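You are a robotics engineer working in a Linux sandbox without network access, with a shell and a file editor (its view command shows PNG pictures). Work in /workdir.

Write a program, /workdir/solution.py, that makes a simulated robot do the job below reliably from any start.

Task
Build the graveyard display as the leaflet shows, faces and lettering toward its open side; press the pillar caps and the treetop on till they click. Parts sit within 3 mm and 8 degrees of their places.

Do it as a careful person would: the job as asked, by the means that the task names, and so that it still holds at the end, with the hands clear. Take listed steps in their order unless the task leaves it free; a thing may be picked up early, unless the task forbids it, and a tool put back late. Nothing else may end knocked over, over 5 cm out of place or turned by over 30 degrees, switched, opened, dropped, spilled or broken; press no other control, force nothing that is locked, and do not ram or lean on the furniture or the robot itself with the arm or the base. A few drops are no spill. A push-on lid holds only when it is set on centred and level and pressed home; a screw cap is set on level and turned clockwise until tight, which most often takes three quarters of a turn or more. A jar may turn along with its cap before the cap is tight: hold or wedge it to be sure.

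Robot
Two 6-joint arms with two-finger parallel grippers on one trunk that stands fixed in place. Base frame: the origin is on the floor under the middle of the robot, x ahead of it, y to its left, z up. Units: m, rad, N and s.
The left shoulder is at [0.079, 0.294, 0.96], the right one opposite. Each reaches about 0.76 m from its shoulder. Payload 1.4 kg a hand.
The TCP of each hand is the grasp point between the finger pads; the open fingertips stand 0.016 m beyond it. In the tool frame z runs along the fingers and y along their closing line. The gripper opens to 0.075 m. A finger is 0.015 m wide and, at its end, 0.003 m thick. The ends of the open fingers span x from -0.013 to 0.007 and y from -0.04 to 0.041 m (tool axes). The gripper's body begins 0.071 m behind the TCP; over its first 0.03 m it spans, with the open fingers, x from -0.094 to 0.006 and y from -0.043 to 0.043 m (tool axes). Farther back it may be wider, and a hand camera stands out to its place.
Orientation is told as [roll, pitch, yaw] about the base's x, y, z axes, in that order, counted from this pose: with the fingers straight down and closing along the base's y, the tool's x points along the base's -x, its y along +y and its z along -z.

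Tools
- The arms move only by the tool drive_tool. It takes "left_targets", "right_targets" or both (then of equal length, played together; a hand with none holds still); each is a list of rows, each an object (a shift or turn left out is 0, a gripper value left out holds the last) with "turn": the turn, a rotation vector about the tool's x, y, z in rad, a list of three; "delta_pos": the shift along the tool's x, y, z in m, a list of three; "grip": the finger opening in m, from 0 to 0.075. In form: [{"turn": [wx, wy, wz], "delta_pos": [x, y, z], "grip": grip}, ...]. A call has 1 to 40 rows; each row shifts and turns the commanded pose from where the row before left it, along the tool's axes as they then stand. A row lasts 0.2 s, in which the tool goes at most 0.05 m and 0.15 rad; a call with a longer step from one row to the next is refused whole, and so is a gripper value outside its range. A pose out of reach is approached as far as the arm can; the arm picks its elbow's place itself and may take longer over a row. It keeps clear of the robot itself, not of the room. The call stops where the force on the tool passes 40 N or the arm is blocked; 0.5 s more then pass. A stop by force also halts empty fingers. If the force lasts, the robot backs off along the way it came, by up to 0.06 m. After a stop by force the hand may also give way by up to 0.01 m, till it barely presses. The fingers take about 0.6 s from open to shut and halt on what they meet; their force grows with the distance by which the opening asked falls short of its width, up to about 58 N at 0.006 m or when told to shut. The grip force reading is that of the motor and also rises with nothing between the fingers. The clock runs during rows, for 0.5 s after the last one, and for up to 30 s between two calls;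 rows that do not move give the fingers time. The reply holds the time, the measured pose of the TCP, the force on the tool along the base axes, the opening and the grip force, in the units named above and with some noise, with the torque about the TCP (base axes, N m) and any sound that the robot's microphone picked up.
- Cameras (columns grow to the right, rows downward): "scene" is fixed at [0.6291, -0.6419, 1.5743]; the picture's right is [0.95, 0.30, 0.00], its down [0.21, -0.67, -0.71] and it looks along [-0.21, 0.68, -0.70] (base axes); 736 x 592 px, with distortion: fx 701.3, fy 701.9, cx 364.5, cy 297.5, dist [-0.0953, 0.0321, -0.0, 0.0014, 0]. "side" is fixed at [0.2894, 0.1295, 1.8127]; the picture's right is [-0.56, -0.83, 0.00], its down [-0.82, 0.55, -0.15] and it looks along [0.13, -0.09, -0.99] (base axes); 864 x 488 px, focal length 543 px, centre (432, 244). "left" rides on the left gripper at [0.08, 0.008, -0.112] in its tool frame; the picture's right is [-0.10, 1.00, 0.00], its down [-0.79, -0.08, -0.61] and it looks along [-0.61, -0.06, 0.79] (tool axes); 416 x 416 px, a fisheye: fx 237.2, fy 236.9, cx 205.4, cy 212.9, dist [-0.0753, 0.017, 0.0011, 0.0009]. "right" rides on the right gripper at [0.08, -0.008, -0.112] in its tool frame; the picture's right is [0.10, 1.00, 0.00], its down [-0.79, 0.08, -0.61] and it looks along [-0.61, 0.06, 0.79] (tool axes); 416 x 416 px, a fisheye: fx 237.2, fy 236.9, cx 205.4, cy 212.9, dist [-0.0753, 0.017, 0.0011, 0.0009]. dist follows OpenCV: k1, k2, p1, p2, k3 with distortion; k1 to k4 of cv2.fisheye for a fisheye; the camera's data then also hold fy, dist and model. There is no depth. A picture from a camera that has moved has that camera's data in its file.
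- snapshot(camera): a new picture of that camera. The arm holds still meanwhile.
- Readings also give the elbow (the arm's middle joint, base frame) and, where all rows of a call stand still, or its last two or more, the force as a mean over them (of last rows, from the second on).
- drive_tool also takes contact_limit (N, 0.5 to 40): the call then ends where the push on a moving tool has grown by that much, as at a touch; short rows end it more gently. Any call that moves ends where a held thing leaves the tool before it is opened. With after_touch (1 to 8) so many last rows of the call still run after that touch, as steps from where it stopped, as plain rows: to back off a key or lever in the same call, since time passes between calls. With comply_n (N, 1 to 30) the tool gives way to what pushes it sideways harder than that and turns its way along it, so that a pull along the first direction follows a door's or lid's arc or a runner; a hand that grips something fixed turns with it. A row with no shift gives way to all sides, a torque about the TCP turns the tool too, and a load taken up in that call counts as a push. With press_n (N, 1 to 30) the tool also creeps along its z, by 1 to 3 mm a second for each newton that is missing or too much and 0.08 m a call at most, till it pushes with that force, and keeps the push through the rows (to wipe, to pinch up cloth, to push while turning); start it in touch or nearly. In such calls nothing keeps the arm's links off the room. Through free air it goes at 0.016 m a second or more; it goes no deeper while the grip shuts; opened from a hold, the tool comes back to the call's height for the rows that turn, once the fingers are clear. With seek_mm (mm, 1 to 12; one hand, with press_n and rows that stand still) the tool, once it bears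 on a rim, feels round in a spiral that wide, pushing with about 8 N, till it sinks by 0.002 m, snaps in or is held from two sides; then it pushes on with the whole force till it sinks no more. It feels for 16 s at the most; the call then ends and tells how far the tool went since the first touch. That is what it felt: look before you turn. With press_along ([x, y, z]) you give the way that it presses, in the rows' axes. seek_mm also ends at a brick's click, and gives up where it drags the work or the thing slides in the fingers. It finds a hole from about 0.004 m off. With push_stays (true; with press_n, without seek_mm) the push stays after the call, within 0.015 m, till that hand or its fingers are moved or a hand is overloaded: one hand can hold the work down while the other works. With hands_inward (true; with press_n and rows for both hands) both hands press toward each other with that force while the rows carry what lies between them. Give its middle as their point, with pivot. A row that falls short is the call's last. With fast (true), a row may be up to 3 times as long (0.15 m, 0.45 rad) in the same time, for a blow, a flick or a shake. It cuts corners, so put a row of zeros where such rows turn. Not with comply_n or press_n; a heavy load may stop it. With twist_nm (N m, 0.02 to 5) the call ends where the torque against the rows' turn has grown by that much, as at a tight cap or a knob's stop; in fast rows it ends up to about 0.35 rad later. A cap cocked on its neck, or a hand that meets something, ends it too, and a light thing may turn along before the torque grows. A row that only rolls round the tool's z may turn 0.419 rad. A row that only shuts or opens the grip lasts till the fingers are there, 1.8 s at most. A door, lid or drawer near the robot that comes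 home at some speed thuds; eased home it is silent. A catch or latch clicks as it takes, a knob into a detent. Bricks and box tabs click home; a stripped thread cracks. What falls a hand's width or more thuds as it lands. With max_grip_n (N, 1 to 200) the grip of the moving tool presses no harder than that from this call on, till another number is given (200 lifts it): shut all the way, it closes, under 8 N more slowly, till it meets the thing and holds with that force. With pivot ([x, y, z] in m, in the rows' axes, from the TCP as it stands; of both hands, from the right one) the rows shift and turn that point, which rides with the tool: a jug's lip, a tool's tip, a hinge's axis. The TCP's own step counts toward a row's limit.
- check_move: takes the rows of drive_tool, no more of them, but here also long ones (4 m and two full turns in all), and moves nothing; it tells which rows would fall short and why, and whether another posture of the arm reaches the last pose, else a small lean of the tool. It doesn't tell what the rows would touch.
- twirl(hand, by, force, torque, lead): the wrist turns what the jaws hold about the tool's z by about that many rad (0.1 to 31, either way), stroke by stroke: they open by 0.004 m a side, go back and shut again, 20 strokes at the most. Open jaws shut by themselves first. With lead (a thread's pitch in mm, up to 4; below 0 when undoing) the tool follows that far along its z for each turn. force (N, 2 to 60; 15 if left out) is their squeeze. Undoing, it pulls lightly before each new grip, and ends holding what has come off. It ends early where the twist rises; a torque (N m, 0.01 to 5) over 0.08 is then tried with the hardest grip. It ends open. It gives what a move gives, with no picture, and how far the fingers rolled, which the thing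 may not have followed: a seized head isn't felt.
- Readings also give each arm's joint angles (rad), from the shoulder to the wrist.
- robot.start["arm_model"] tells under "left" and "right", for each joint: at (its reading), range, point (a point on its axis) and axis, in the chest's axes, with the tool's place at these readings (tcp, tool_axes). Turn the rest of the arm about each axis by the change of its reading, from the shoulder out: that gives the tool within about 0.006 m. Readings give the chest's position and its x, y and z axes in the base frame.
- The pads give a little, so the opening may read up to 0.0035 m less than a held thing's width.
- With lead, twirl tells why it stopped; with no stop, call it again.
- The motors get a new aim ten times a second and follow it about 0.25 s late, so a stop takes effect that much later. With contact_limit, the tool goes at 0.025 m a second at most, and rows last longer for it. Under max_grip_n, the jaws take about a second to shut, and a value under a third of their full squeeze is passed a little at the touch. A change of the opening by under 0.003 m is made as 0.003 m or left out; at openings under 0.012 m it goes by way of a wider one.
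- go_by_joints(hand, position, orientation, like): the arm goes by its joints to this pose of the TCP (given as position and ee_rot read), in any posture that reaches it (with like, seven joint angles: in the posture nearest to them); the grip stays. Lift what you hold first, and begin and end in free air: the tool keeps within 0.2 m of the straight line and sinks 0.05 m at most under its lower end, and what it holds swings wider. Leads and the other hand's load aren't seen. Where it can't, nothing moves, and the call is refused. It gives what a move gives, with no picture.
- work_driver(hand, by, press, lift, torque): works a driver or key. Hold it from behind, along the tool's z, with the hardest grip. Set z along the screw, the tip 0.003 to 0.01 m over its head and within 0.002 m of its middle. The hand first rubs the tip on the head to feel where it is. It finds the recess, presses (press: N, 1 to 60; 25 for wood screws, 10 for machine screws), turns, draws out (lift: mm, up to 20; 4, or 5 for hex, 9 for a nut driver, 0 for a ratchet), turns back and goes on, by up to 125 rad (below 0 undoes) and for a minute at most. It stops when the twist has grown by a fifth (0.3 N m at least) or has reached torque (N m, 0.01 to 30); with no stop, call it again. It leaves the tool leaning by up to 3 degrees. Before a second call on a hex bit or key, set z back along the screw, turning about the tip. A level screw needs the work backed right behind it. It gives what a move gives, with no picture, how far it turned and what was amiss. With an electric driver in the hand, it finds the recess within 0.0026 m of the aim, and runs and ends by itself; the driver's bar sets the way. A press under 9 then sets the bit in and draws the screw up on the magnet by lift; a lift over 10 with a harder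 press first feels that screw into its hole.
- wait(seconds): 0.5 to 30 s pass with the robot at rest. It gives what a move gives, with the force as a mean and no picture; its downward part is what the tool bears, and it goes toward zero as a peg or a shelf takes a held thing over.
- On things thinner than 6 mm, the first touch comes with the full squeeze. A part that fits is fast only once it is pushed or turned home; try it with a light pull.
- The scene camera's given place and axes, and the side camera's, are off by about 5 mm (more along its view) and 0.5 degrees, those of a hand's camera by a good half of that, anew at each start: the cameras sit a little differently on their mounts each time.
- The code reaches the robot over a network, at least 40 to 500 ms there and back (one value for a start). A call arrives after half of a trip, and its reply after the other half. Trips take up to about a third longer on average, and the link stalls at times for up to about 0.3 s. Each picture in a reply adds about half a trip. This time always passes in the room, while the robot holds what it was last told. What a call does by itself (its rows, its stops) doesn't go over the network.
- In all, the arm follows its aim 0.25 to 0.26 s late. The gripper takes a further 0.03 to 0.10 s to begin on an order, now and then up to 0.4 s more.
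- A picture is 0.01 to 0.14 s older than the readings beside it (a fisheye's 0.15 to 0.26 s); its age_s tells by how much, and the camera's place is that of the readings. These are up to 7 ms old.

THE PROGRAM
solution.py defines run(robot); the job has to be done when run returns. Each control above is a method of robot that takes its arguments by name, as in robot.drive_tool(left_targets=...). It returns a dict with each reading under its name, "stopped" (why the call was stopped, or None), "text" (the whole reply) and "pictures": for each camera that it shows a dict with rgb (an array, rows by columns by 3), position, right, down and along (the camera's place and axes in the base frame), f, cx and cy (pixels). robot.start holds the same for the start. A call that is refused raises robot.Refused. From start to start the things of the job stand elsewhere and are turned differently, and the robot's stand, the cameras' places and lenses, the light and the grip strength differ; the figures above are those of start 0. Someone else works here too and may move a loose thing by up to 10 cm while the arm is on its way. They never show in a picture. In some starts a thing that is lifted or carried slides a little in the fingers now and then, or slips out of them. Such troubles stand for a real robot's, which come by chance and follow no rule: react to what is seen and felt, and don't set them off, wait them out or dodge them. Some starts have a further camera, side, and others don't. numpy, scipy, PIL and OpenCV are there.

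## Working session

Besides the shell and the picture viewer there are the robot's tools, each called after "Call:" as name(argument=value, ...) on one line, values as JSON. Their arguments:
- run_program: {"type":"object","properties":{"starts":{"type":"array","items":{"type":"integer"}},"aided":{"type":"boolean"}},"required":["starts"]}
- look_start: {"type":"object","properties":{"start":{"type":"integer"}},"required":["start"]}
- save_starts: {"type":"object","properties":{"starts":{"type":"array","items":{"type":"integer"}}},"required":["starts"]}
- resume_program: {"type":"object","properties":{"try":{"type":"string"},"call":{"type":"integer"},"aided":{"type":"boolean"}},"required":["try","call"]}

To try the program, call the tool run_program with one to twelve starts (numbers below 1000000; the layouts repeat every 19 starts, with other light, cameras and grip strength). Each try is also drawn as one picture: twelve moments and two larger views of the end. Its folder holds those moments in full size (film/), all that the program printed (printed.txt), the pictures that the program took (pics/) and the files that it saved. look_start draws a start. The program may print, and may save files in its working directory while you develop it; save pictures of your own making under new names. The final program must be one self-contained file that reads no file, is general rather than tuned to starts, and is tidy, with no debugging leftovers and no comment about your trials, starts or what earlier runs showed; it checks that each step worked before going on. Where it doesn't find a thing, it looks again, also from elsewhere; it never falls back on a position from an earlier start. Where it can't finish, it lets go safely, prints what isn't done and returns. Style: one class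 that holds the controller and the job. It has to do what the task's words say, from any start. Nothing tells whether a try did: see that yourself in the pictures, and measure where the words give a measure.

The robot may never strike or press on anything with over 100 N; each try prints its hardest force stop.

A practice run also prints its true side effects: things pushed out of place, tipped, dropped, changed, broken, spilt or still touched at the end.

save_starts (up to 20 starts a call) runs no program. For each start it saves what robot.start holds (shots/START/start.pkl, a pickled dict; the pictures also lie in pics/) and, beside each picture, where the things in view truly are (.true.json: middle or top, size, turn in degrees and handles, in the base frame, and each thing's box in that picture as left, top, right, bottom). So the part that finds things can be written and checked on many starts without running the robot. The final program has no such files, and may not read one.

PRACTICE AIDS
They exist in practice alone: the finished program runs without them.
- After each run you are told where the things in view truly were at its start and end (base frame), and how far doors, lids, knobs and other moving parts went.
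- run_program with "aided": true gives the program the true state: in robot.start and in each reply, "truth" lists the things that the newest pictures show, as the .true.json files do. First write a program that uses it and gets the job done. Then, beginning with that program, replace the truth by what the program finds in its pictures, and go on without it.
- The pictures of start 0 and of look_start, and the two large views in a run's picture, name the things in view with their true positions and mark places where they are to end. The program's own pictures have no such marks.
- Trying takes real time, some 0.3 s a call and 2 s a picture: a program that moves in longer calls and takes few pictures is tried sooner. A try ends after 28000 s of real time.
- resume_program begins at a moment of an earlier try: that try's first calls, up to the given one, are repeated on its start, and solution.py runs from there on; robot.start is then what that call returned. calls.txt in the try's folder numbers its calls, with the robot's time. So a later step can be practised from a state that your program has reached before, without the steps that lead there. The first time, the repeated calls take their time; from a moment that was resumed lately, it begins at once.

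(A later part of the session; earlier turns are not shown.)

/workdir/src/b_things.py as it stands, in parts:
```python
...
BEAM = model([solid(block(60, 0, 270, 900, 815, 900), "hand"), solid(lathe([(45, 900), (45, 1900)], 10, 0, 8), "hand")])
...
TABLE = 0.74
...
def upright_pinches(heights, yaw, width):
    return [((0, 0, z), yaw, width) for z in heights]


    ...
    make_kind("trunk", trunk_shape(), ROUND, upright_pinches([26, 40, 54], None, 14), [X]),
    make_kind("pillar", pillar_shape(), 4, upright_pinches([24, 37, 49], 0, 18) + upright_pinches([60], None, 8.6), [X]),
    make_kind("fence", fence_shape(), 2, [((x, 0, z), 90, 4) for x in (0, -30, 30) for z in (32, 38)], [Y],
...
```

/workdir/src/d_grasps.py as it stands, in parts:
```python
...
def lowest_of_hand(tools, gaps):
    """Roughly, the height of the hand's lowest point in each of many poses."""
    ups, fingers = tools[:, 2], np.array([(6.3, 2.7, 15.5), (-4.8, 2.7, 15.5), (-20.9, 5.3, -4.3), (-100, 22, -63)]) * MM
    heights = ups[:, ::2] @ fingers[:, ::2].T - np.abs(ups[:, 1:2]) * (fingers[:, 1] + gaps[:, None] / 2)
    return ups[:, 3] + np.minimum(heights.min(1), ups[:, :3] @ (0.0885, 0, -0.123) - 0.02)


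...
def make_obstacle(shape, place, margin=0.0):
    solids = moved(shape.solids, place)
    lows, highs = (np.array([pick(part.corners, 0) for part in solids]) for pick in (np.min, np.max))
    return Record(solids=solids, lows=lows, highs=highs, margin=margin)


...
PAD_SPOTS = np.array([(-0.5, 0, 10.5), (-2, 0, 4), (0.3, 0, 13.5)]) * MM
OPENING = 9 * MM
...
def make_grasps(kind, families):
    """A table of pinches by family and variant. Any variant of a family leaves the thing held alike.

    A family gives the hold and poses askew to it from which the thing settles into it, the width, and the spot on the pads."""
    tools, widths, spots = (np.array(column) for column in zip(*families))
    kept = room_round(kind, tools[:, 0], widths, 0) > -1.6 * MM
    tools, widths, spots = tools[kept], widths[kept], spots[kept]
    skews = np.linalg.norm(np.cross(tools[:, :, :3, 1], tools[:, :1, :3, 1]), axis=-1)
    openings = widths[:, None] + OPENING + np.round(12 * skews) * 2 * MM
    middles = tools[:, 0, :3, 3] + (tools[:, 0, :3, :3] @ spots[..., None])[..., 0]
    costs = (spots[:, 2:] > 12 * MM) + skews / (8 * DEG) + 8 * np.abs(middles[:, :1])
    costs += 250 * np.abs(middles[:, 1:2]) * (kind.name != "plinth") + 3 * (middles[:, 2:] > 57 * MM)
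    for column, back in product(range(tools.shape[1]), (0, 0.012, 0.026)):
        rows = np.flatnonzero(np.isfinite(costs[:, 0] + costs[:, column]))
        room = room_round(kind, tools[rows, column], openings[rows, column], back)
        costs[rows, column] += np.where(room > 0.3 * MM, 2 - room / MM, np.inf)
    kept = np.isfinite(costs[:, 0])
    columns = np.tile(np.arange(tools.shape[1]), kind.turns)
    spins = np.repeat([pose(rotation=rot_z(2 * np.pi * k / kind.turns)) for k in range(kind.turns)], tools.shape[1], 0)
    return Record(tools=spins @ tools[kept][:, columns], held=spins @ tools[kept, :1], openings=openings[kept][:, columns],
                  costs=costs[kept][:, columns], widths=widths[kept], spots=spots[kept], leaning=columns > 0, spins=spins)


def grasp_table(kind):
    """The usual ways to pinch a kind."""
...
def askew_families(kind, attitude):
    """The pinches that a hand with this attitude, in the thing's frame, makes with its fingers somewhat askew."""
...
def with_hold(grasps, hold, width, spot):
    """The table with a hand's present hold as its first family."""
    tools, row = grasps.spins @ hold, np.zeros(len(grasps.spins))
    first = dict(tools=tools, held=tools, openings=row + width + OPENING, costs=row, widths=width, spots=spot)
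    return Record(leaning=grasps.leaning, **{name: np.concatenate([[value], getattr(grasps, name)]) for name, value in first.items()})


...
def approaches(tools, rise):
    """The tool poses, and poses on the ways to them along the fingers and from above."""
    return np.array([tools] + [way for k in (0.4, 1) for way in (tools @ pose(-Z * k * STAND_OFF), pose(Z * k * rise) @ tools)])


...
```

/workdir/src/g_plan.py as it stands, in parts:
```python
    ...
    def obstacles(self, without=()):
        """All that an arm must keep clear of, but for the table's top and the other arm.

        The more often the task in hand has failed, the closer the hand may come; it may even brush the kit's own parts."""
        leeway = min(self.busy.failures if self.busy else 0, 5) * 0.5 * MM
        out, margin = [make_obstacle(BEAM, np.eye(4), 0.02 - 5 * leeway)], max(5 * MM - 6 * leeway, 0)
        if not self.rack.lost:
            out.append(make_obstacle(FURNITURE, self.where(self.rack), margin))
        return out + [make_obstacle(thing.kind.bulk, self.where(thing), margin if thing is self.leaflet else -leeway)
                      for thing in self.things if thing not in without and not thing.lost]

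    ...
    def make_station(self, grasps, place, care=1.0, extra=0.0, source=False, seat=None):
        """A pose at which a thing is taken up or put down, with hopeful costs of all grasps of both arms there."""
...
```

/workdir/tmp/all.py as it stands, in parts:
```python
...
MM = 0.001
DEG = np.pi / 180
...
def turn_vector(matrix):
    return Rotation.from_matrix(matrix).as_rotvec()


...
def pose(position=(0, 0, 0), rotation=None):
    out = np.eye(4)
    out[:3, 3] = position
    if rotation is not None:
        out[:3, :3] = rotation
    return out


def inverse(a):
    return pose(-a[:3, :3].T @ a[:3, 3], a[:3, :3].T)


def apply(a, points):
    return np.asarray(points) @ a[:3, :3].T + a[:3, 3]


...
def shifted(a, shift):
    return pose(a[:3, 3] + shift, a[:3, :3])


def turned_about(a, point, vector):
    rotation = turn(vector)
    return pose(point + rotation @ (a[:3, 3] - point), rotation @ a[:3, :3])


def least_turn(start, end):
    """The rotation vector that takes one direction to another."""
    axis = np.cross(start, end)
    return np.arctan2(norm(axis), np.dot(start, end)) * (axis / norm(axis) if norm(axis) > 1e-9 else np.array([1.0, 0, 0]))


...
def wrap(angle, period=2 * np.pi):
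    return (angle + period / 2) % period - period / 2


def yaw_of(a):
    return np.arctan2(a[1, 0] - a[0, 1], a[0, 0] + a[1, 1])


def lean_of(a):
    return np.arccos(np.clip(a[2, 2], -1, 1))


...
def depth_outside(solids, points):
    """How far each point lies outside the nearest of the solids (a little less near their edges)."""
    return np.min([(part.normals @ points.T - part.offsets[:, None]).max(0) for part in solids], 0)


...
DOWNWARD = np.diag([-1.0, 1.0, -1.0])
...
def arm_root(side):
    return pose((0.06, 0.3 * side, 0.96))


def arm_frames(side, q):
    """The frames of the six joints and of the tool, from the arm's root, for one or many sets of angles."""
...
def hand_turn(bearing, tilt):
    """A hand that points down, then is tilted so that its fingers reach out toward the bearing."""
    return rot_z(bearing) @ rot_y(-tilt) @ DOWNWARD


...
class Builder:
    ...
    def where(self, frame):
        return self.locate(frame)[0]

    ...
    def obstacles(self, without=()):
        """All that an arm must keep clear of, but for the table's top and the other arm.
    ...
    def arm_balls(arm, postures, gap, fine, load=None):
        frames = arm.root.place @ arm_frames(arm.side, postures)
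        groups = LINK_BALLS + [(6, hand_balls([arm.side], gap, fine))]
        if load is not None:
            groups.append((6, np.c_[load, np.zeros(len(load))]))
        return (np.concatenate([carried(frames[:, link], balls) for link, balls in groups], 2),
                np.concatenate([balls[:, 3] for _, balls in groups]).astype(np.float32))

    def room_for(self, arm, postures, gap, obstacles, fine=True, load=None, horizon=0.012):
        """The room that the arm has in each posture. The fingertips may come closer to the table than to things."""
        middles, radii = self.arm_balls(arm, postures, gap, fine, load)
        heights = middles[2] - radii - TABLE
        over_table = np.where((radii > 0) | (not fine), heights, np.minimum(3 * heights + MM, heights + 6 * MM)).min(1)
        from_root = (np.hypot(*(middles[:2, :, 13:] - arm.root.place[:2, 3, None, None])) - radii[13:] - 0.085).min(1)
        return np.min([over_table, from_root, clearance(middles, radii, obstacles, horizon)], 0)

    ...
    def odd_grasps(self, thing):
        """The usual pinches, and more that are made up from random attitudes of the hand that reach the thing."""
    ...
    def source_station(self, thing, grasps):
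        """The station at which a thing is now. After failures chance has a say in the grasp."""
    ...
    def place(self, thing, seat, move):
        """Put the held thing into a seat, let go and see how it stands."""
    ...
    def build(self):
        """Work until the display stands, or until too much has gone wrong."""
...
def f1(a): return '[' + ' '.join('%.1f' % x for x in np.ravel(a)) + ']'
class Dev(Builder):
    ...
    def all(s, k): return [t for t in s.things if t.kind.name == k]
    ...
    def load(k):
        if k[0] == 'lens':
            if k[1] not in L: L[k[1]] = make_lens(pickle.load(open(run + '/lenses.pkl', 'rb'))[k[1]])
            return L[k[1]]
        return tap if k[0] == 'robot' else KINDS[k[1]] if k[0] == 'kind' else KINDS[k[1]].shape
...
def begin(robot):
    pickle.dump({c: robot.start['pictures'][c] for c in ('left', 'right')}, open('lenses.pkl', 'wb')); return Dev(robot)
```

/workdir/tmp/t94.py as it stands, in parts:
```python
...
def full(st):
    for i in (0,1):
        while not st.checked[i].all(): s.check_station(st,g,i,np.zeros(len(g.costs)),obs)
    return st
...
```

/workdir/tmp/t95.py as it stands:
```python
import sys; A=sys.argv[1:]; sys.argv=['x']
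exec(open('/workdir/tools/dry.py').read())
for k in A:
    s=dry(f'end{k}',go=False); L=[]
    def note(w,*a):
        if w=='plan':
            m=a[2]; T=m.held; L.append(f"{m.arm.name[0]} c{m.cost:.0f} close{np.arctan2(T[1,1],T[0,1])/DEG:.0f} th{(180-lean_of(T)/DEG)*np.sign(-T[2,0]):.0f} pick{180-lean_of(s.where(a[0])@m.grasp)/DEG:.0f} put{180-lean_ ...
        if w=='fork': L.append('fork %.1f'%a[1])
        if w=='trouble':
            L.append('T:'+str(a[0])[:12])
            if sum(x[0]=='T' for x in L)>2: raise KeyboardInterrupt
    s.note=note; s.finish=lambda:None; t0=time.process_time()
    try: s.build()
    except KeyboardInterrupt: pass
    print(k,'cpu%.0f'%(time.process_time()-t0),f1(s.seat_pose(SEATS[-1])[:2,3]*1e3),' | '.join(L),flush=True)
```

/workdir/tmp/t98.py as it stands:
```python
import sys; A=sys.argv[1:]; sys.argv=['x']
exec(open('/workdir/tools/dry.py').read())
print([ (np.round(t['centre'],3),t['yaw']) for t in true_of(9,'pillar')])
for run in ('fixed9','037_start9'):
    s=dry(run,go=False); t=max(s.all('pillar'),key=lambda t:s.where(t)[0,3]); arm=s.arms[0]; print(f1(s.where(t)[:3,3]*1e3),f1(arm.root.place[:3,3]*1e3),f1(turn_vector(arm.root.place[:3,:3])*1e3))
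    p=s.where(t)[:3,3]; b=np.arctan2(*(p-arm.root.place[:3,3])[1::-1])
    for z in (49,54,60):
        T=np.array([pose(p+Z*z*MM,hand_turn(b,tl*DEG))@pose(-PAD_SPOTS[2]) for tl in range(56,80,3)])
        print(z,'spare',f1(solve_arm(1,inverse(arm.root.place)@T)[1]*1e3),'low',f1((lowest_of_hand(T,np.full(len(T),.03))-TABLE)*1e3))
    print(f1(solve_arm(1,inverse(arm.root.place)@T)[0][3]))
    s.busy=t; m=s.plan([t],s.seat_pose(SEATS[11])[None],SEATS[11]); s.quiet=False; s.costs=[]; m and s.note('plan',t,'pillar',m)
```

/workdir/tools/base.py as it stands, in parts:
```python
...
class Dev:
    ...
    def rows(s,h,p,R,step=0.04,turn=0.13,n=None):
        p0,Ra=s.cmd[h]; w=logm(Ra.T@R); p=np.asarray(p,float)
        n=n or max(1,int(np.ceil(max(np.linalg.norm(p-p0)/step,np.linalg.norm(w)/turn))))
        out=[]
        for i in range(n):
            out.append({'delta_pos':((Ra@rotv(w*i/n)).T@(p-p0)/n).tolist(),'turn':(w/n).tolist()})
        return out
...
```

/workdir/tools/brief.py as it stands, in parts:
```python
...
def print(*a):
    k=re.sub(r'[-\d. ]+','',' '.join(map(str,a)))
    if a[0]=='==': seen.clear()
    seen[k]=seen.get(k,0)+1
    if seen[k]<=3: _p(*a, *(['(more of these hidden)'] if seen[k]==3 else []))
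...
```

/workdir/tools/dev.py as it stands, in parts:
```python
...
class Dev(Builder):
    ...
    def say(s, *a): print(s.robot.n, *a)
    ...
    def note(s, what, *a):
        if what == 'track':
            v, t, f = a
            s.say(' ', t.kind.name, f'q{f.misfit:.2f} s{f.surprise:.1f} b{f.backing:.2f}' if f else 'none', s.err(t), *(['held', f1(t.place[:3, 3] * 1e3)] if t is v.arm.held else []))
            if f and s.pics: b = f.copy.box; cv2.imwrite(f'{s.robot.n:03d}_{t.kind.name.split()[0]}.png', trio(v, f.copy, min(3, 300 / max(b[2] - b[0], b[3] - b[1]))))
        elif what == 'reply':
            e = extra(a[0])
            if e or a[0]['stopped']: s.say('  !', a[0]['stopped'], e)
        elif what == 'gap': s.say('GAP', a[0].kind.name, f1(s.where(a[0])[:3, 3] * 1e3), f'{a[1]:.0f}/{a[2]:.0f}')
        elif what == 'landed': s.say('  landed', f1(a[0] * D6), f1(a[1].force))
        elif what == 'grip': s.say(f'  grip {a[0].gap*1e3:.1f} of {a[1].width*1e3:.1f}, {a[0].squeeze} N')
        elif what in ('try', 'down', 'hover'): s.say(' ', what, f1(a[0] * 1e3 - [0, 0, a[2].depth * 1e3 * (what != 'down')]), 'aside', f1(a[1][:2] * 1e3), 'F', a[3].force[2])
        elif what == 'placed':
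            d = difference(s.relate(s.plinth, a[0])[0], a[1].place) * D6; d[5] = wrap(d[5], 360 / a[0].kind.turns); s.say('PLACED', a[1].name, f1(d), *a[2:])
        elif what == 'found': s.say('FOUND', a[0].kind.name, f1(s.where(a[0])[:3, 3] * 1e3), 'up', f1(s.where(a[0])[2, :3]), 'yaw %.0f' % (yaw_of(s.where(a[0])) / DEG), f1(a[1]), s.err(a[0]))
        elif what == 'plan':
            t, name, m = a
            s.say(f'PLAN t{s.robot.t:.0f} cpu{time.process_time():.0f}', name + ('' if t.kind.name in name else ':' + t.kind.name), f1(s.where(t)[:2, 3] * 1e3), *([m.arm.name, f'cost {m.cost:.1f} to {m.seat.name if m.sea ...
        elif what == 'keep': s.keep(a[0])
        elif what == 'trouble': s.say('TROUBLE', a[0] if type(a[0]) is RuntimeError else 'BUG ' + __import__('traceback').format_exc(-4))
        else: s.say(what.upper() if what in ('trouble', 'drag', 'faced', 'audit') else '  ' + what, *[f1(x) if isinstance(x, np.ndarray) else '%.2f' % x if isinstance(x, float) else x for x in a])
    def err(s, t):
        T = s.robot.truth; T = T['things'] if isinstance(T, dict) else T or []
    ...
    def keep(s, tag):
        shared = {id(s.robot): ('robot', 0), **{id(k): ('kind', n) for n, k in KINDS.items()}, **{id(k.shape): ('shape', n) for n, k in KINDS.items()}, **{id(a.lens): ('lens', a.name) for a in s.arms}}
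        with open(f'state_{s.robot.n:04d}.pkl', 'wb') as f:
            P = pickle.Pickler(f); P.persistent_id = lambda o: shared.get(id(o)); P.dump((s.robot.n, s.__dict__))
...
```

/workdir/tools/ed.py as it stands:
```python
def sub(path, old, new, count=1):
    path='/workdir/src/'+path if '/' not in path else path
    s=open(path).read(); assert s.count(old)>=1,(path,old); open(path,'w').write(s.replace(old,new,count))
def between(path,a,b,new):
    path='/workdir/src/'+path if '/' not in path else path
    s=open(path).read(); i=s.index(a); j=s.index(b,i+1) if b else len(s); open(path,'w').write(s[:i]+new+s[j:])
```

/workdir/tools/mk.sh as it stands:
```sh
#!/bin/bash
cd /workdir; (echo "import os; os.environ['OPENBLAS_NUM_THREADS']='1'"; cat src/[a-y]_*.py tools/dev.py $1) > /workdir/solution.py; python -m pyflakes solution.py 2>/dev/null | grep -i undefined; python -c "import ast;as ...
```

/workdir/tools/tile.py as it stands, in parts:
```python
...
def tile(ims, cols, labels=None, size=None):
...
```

```bash
cd /workdir; cat >> tmp/t98.py <<'E'
    print('rack',f1(s.where(s.rack)[:3,3]*1e3),'yaw %.0f'%(yaw_of(s.where(s.rack))/DEG),'pillar on bench',f1(apply(inverse(s.where(s.rack)),p)*1e3),'leaflet',f1(apply(inverse(s.where(s.leaflet)),p)*1e3))
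    g=s.odd_grasps(t); st=s.source_station(t,g); obs=s.obstacles([t]); names=['beam','furn']+[x.kind.name for x in s.things if x is not t and not x.lost]; rows=[]
    for f,v in np.argwhere(np.isfinite(st.costs[0])):
        T=st.place@g.tools[f,v]; P,strain=s.strain(arm,approaches(T[None],st.rise)[:,0]); rows.append((s.room_for(arm,P,g.openings[f,v],obs).min(),f,v,T,P,strain))
    rows.sort(key=lambda r:-r[0])
    for r,f,v,T,P,strain in rows[:6]:
        own=s.room_for(arm,P,g.openings[f,v],[]); print('  tilt %.0f bear %.0f slant %.0f z%.0f'%(180-lean_of(T)/DEG,np.arctan2(T[1,2],T[0,2])/DEG,np.arcsin(T[2,1])/DEG,apply(g.held[f,v],g.spots[f])[2]*1e3),'strain %.1f %.1f'%(strain[0],strain.max()),'tab %.1f'%(own.min()*1e3),[(n,round(float(q.min())*1e3),int(q.argmin())) for n,o in zip(names,obs) for q in [s.room_for(arm,P,g.openings[f,v],[o])] if q.min()<min(own.min()-1e-4,.003)][:3])
E
python tmp/t98.py | grep -v "spare\|^\["; ls shots/9/pics; python -c "
import cv2; im=cv2.imread('/workdir/shots/9/pics/000_scene.png'); cv2.imwrite('/workdir/tmp/a.png',cv2.resize(im[100:400,200:650],None,fx=2,fy=2,interpolation=cv2.INTER_CUBIC))"
```

```text
rack [648.0 202.5 740.0] yaw -90 pillar on bench [-29.9 157.7 0.0] leaflet [-238.9 57.8 0.0]
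  tilt 66 bear -11 slant 10 z49 strain 12.1 12.1 tab 11.3 [('rack', -3, 0), ('leaflet', -8, 0)]
  tilt 68 bear -7 slant 13 z49 strain 2.2 2.2 tab 6.8 [('rack', -8, 0), ('leaflet', -10, 0), ('fence', -1, 0)]
  tilt 67 bear -6 slant 12 z49 strain 14.9 14.9 tab 7.3 [('beam', 1, 0), ('rack', -7, 0), ('leaflet', -12, 0)]
  tilt 65 bear 5 slant -32 z49 strain 3.8 3.8 tab 12.0 [('leaflet', -8, 0), ('fence', -13, 0), ('fence', -8, 3)]
  tilt 67 bear 2 slant -36 z49 strain 1.3 1.3 tab 12.0 [('rack', 2, 0), ('leaflet', -5, 0), ('fence', -13, 0)]
  tilt 67 bear 2 slant -36 z49 strain 1.7 1.7 tab 12.0 [('rack', 0, 0), ('leaflet', -8, 0), ('fence', -11, 0)]
rack [648.6 201.5 740.0] yaw -90 pillar on bench [-29.7 157.1 0.0] leaflet [-237.4 57.9 0.0]
  tilt 68 bear -5 slant 10 z49 strain 2.8 2.8 tab 5.8 [('rack', -9, 0), ('leaflet', -11, 0), ('fence', -12, 0)]
  tilt 64 bear 13 slant -36 z49 strain 29.0 29.0 tab 12.0 [('beam', 0, 0), ('leaflet', -11, 0), ('fence', -13, 1)]
  tilt 64 bear 2 slant -38 z37 strain 7.6 7.6 tab 12.0 [('beam', 2, 0), ('rack', 3, 0), ('leaflet', -7, 0)]
  tilt 71 bear 4 slant -34 z49 strain 1.0 1.0 tab 2.5 [('rack', -12, 0), ('leaflet', -9, 0), ('fence', -11, 1)]
  tilt 70 bear 21 slant -31 z49 strain 7.4 7.4 tab 5.8 [('beam', 1, 0), ('rack', -9, 0), ('leaflet', -15, 0)]
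  tilt 66 bear 4 slant -35 z37 strain 2.3 2.3 tab 8.2 [('rack', -6, 0), ('leaflet', -10, 0), ('fence', -12, 0)]
000_left.json
000_left.png
000_left.true.json
000_right.json
000_right.png
000_right.true.json
000_scene.json
000_scene.png
000_scene.true.json
000_side.json
000_side.png
000_side.true.json
```

View /workdir/tmp/a.png

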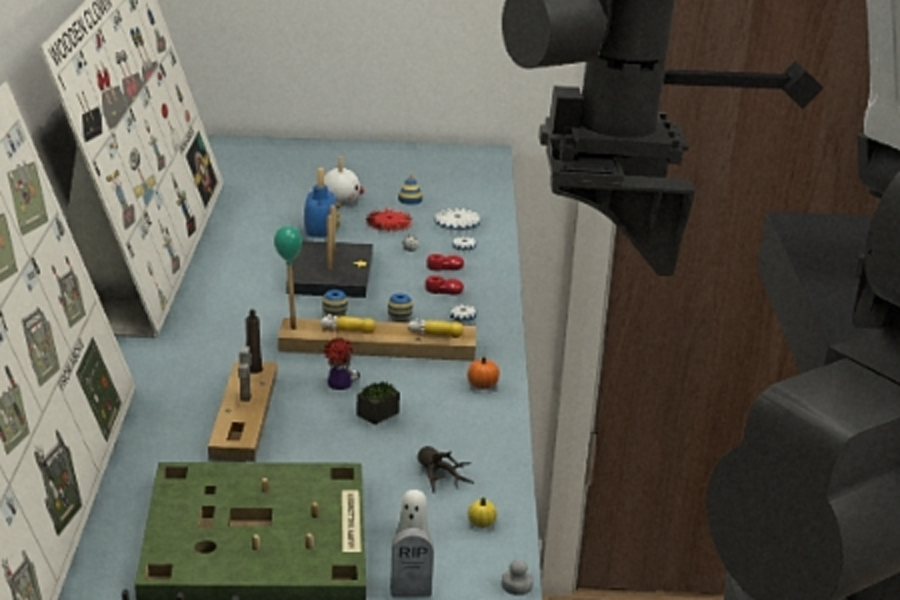

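```bash
cd /workdir; PYTHONPATH=tools python - <<'E'
from ed import *
f='src/g_plan.py'
between(f,'    def odd_grasps(','    def make_station(','''    def odd_grasps(self, thing):
        """The usual pinches, and more that are made up from random attitudes in which the hand gets to the thing."""
        place, chance, count, usual = self.where(thing), self.chance, 20000, grasp_table(thing.kind)
        families = [([tool] * 2, width, spot) for tool, width, spot in zip(usual.tools[:, 0], usual.widths, usual.spots)]
        obstacles, tools = self.obstacles([thing]), np.tile(np.eye(4), (count, 1, 1))
        for arm in self.arms:
            outward = place[:3, 3] - arm.root.place[:3, 3]
            angles = np.c_[np.arctan2(outward[1], outward[0]) + chance.normal(size=count) * chance.choice([0.3, 1.3], count),
                           -chance.uniform(-0.3, 1.5, count), chance.uniform(-2, 2, count) * chance.choice([0.3, 1], count)]
            tools[:, :3, :3] = place[:3, :3].T @ Rotation.from_euler("ZYZ", angles).as_matrix() @ DOWNWARD
            for (middle, yaw, width), spot in product(thing.kind.pinches, PAD_SPOTS[::2]):
                middle, gaps = np.multiply(middle, MM), np.full(count, width * MM + OPENING)
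                tools[:, :3, 3] = middle - tools[:, :3, :3] @ spot
                lines = settled_lines(thing.kind, yaw, tools[:, :3, 1])
                postures, strain = self.strain(arm, place @ tools)
                kept = np.flatnonzero((np.sum(lines * tools[:, :3, 1], 1) > np.cos((14 if thing.kind.rights else 38) * DEG))
                                      & (strain < 30) & (lowest_of_hand(place @ tools, gaps) > TABLE))[:700]
                if len(kept):
                    for k in kept[self.room_for(arm, postures[kept], gaps[0], obstacles, False) > MM][:400 // len(thing.kind.pinches)]:
                        settled = turned_about(tools[k], middle, least_turn(tools[k, :3, 1], lines[k]))
                        families.append(([settled, tools[k].copy()], width * MM, spot))
        return make_grasps(thing.kind, families)

''')
f='src/d_grasps.py'
between(f,'def askew_families(','def with_hold(','''def settled_lines(kind, yaw, lines):
    """For fingers that close askew along these lines of a thing's frame: the lines along which they end up holding it."""
    bearings = np.arctan2(lines[:, 1], lines[:, 0])
    if yaw is not None:
        bearings -= wrap(bearings - yaw * DEG, np.pi / 2 if kind.turns == 4 else np.pi)
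    return np.c_[np.cos(bearings), np.sin(bearings), np.zeros(len(lines))]


''')
E
python tmp/t98.py | grep -v "spare\|^\["
```

```text
36 PLAN t0 cpu2 pillar [805.7 232.1] left cost 21.3 to front right pillar tilts 71 62 w18 z49 lean True
rack [648.0 202.5 740.0] yaw -90 pillar on bench [-29.9 157.7 0.0] leaflet [-238.9 57.8 0.0]
rack [648.6 201.5 740.0] yaw -90 pillar on bench [-29.7 157.1 0.0] leaflet [-237.4 57.9 0.0]
  tilt 69 bear -31 slant 30 z49 strain 7.7 7.7 tab 12.0 [('beam', 2, 0), ('leaflet', -2, 0)]
```

```bash
cd /workdir; PYTHONPATH=tools python - <<'E'
from ed import *
sub('src/b_things.py',' + upright_pinches([60], None, 8.6), [X])',', [X])')
sub('src/d_grasps.py',' + 3 * (middles[:, 2:] > 57 * MM)','')
E
cat > tmp/beam.py <<'E'
def run(robot):
    s=begin(robot); arm=s.arms[0]; ch=np.random.default_rng(1); arm.flaws[:]=0; arm.root.place=arm_root(1); obs=[make_obstacle(BEAM,np.eye(4))]; out=[]
    start=arm.root.place@arm_frames(1,arm.angles)[6]
    while len(out)<160:
        T=pose((ch.uniform(.2,.32),ch.uniform(-.05,.3),ch.uniform(.755,.83)),hand_turn(ch.uniform(-3,3),ch.uniform(0,50)*DEG))
        P,st=s.strain(arm,np.array([T,shifted(T,[.06,0,0])]))
        if not np.isfinite(st).all(): continue
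        m,r=s.arm_balls(arm,P[:1],.04,False); d=depth_outside(obs[0].solids,m[:,0].T)-r; k=d.argmin()
        if not -.015<d[k]<.03: continue
        W=[start,shifted(T,[.06,0,0]),T]; rows=[dict(delta_pos=x[:3,3].tolist(),turn=turn_vector(x[:3,:3]).tolist(),grip=.04) for x in [inverse(a)@b for a,b in zip(W,W[1:])]]
        try: rep=robot.check_move(left_targets=rows)
        except Exception as e: rep={'text':str(e)}
        out.append((float(d[k]),int(k),m[:,0,k],float(r[k]),T,rep['text']))
    pickle.dump(out,open('beam.pkl','wb')); print(out[0][-1]); print(min(out,key=lambda o:o[0])[-1])
E
tools/mk.sh tmp/beam.py
```

```text
(no output)
```

Call:
run_program(starts=[13])

```text
start 13: the program ran to its end; ended at 24 s after 160 calls; force stops 0; side effects: none; picture: runs/040_start13/film.png
truly, at the start (base frame, m): display plinth middle [0.376, 0.064, 0.753], turned -86.0 degrees; stone pillar middle [0.293, 0.188, 0.772], turned -106.0 degrees; stone pillar middle [0.313, 0.292, 0.772], turned 161.0 degrees; stone pillar middle [0.544, 0.345, 0.772], turned -51.0 degrees; stone pillar middle [0.59, 0.304, 0.772], turned 29.0 degrees; fence panel middle [0.485, 0.255, 0.766], turned -90.0 degrees; fence panel middle [0.447, 0.255, 0.766], turned -90.0 degrees; fence panel middle [0.409, 0.255, 0.766], turned -90.0 degrees; headstone middle [0.375, -0.125, 0.767], turned 29.0 degrees; stone cross middle [0.45, -0.141, 0.773], turned -90.0 degrees; tree trunk middle [0.45, -0.195, 0.78], turned -90.0 degrees; moss mound middle [0.235, 0.027, 0.753], turned -140.0 degrees; orange model pumpkin middle [0.294, -0.089, 0.755], turned -107.0 degrees; yellow model pumpkin middle [0.509, -0.147, 0.752], turned 106.0 degrees; model ghost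 middle [0.363, -0.236, 0.76], turned -176.0 degrees; tiny doll middle [0.354, -0.168, 0.762], turned -3.0 degrees
truly, at the end (base frame, m): display plinth middle [0.376, 0.064, 0.753], turned -86.0 degrees; stone pillar middle [0.293, 0.188, 0.772], turned -106.0 degrees; stone pillar middle [0.313, 0.292, 0.772], turned 161.0 degrees; stone pillar middle [0.544, 0.345, 0.772], turned -51.0 degrees; stone pillar middle [0.59, 0.304, 0.772], turned 29.0 degrees; fence panel middle [0.485, 0.255, 0.766], turned -90.0 degrees; fence panel middle [0.447, 0.255, 0.766], turned -90.0 degrees; fence panel middle [0.409, 0.255, 0.766], turned -90.0 degrees; headstone middle [0.375, -0.125, 0.767], turned 29.0 degrees; stone cross middle [0.45, -0.141, 0.773], turned -90.0 degrees; tree trunk middle [0.45, -0.195, 0.78], turned -90.0 degrees; moss mound middle [0.235, 0.027, 0.753], turned -140.0 degrees; orange model pumpkin middle [0.294, -0.089, 0.755], turned -107.0 degrees; yellow model pumpkin middle [0.509, -0.147, 0.752], turned 106.0 degrees; model ghost middle [0.363, -0.236, 0.76], turned -176.0 degrees; tiny doll middle [0.354, -0.168, 0.762], turned -3.0 degrees
every row is in reach
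left hand would fall short: row 1, 2 (row 1: the arm would meet the other arm; short by 0.098 m and 0.192 rad; another posture of the arm reaches the last pose)
```

```bash
cd /workdir; python - <<'E'
import pickle,re,numpy as np
from collections import Counter
o=pickle.load(open('runs/040_start13/beam.pkl','rb'))
print(Counter(re.sub(r'[\d.]+','#',x[-1])[:150] for x in o).most_common(8))
for x in sorted(o,key=lambda x:x[0]):
    t=x[-1]; tag='ok' if 'every row' in t else 'other' if 'other arm' in t else 'NO'
    if tag=='NO' or (tag=='ok' and x[0]<.004): print('%.0f'%(x[0]*1e3),tag,'r%.0f'%(x[3]*1e3),(x[2]*1e3).round().astype(int),re.findall(r'row 2: ([^;]*); short by ([\d.]+)',t),end=' | ')
E
```

```text
[('every row is in reach', 112), ('left hand would fall short: row #, # (row #: the arm would meet the other arm; short by # m and # rad; no clear posture reaches the last pose from her', 33), ('left hand would fall short: row #, # (row #: the arm would meet the other arm; short by # m and # rad; another posture of the arm reaches the last pos', 10), ('left hand would fall short: row # (row #: the arm would meet the other arm; short by # m and # rad; no clear posture reaches the last pose from here; ', 4), ("left hand would fall short: row # (row #: the arm would meet the robot's body; short by # m and # rad; no clear posture reaches the last pose from her", 1)]
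-14 ok r6 [182  36 892] [] | -13 ok r17 [199 249 886] [] | -13 ok r17 [169 195 904] [] | -12 ok r17 [200 341 890] [] | -12 ok r17 [168 256 905] [] | -12 ok r17 [200 118 829] [] | -12 ok r6 [189  61 845] [] | -12 ok r2 [185 167 882] [] | -11 ok r17 [201 371 902] [] | -11 ok r2 [185  44 891] [] | -10 ok r17 [161 221 907] [] | -10 ok r17 [115 142 907] [] | -10 ok r17 [202 101 868] [] | -10 ok r2 [187 121 859] [] | -10 ok r17 [202   2 846] [] | -9 ok r2 [187 118 869] [] | -9 ok r12 [198 297 822] [] | -9 ok r2 [188 249 857] [] | -9 ok r17 [176  91 908] [] | -9 ok r17 [203 164 890] [] | -9 ok r17 [133 210 908] [] | -8 ok r6 [193 354 861] [] | -8 ok r17 [204 192 896] [] | -8 ok r17 [177 207 909] [] | -8 ok r17 [204  29 866] [] | -7 ok r17 [146 288 910] [] | -7 ok r17 [205 162 883] [] | -6 ok r17 [177 381 911] [] | -6 ok r17 [171  29 911] [] | -5 ok r17 [207 139 829] [] | -4 ok r17 [208 188 874] [] | -3 ok r43 [224 194 940] [] | -3 ok r17 [180  98 914] [] | -3 ok r17 [202 185 914] [] | -2 NO r12 [205 243 907] [("the arm would meet the robot's body", '0.024')] | -2 ok r6 [199  14 857] [] | -1 ok r12 [206 274 858] [] | -1 ok r17 [211 186 889] [] | -1 ok r17 [211 132 883] [] | -1 ok r17 [211  65 848] [] | -0 ok r2 [196  75 871] [] | 1 ok r17 [213  61 902] [] | 1 ok r2 [197 242 888] [] | 1 ok r2 [197  95 892] [] | 1 ok r6 [202 116 860] [] | 2 ok r17 [196 135 796] [] | 2 ok r2 [198 258 889] [] | 2 ok r17 [214 177 915] [] | 2 ok r6 [203  30 908] [] | 3 ok r17 [190 352 920] [] | 3 ok r17 [215 108 875] [] | 3 ok r17 [139  94 920] [] | 3 ok r2 [200 173 866] [] | 3 ok r17 [182 239 920] [] | 3 ok r6 [204 157 906] [] | 
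```

```bash
cd /workdir; PYTHONPATH=tools python - <<'E'
from ed import *
sub('src/g_plan.py','np.eye(4), 0.02 - 5 * leeway)]','np.eye(4), 0.01 - 4 * leeway)]')
sub('tools/dev.py','''        elif what == 'keep': s.keep(a[0])
''','''        elif what == 'keep':
            s.keep(a[0])
            if time.time() - T0 > LIMIT: raise KeyboardInterrupt
''')
sub('tools/dev.py','''D6 = ''','''T0, LIMIT = time.time(), 4500
D6 = ''')
E
cat > tmp/main.py <<'E'
def run(robot):
    import traceback
    s=begin(robot); s.pics=False
    try: s.build()
    except BaseException: print(traceback.format_exc(-3))
    s.say('END t',s.robot.t,'cpu %.0f'%time.process_time(),'real %.0f'%(time.time()-T0),'mem',resource.getrusage(0).ru_maxrss//1000)
    print('\n'*3000)
E
tools/mk.sh tmp/main.py; cp -r src tmp/src_0500; cat tools/brief.py; du -sh runs; df -h /workdir | tail -1
```

```text
import sys,re,glob
# usage: brief.py RUNPREFIX [level]
lev=int(sys.argv[2]) if len(sys.argv)>2 else 1
_p=print; seen={}
def print(*a):
    k=re.sub(r'[-\d. ]+','',' '.join(map(str,a)))
    if a[0]=='==': seen.clear()
    seen[k]=seen.get(k,0)+1
    if seen[k]<=3: _p(*a, *(['(more of these hidden)'] if seen[k]==3 else []))
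for d in sorted(glob.glob(f'/workdir/runs/{sys.argv[1]}*')):
    n=0; print('==',d.split('/')[-1]); tb=False; late=False; plans=0; plan=None
    for l in open(d+'/printed.txt'):
        l=re.sub(' +',' ',l.rstrip()); w=l.split()
        if l.startswith('Traceback'): tb=True
        if tb and w and 'END' not in l: print(l[:150]); continue
        if len(w)<2: continue
        if w[1]=='try': n+=1
        elif w[1]=='PLAN':
            n=0; late=True; plans+=1; plan=re.sub(r'cpu\d+ ','',l)[:115]
            if lev: print(plan); plan=None
        elif w[1]=='PLACED':
            if lev and (w[-1] in('True','False')) or 'False' in w: print('  ',n,l[:120])
        elif w[1] in('TROUBLE','!','END','GAP') or w[0] in('Not','The') or (w[1]=='FOUND' and late and lev) or (lev and w[1] in('DRAG','FACED','handle','fork')):
            if w[1]=='!' and 'snap' in l: continue
            if plan and w[1] in('TROUBLE','!'): print(plan); plan=None
            print('  ',l[:150], f'plans {plans}' if w[1]=='END' else '')
2.6G	runs
/dev/vda        252G  4.3G   77G   6% /
```

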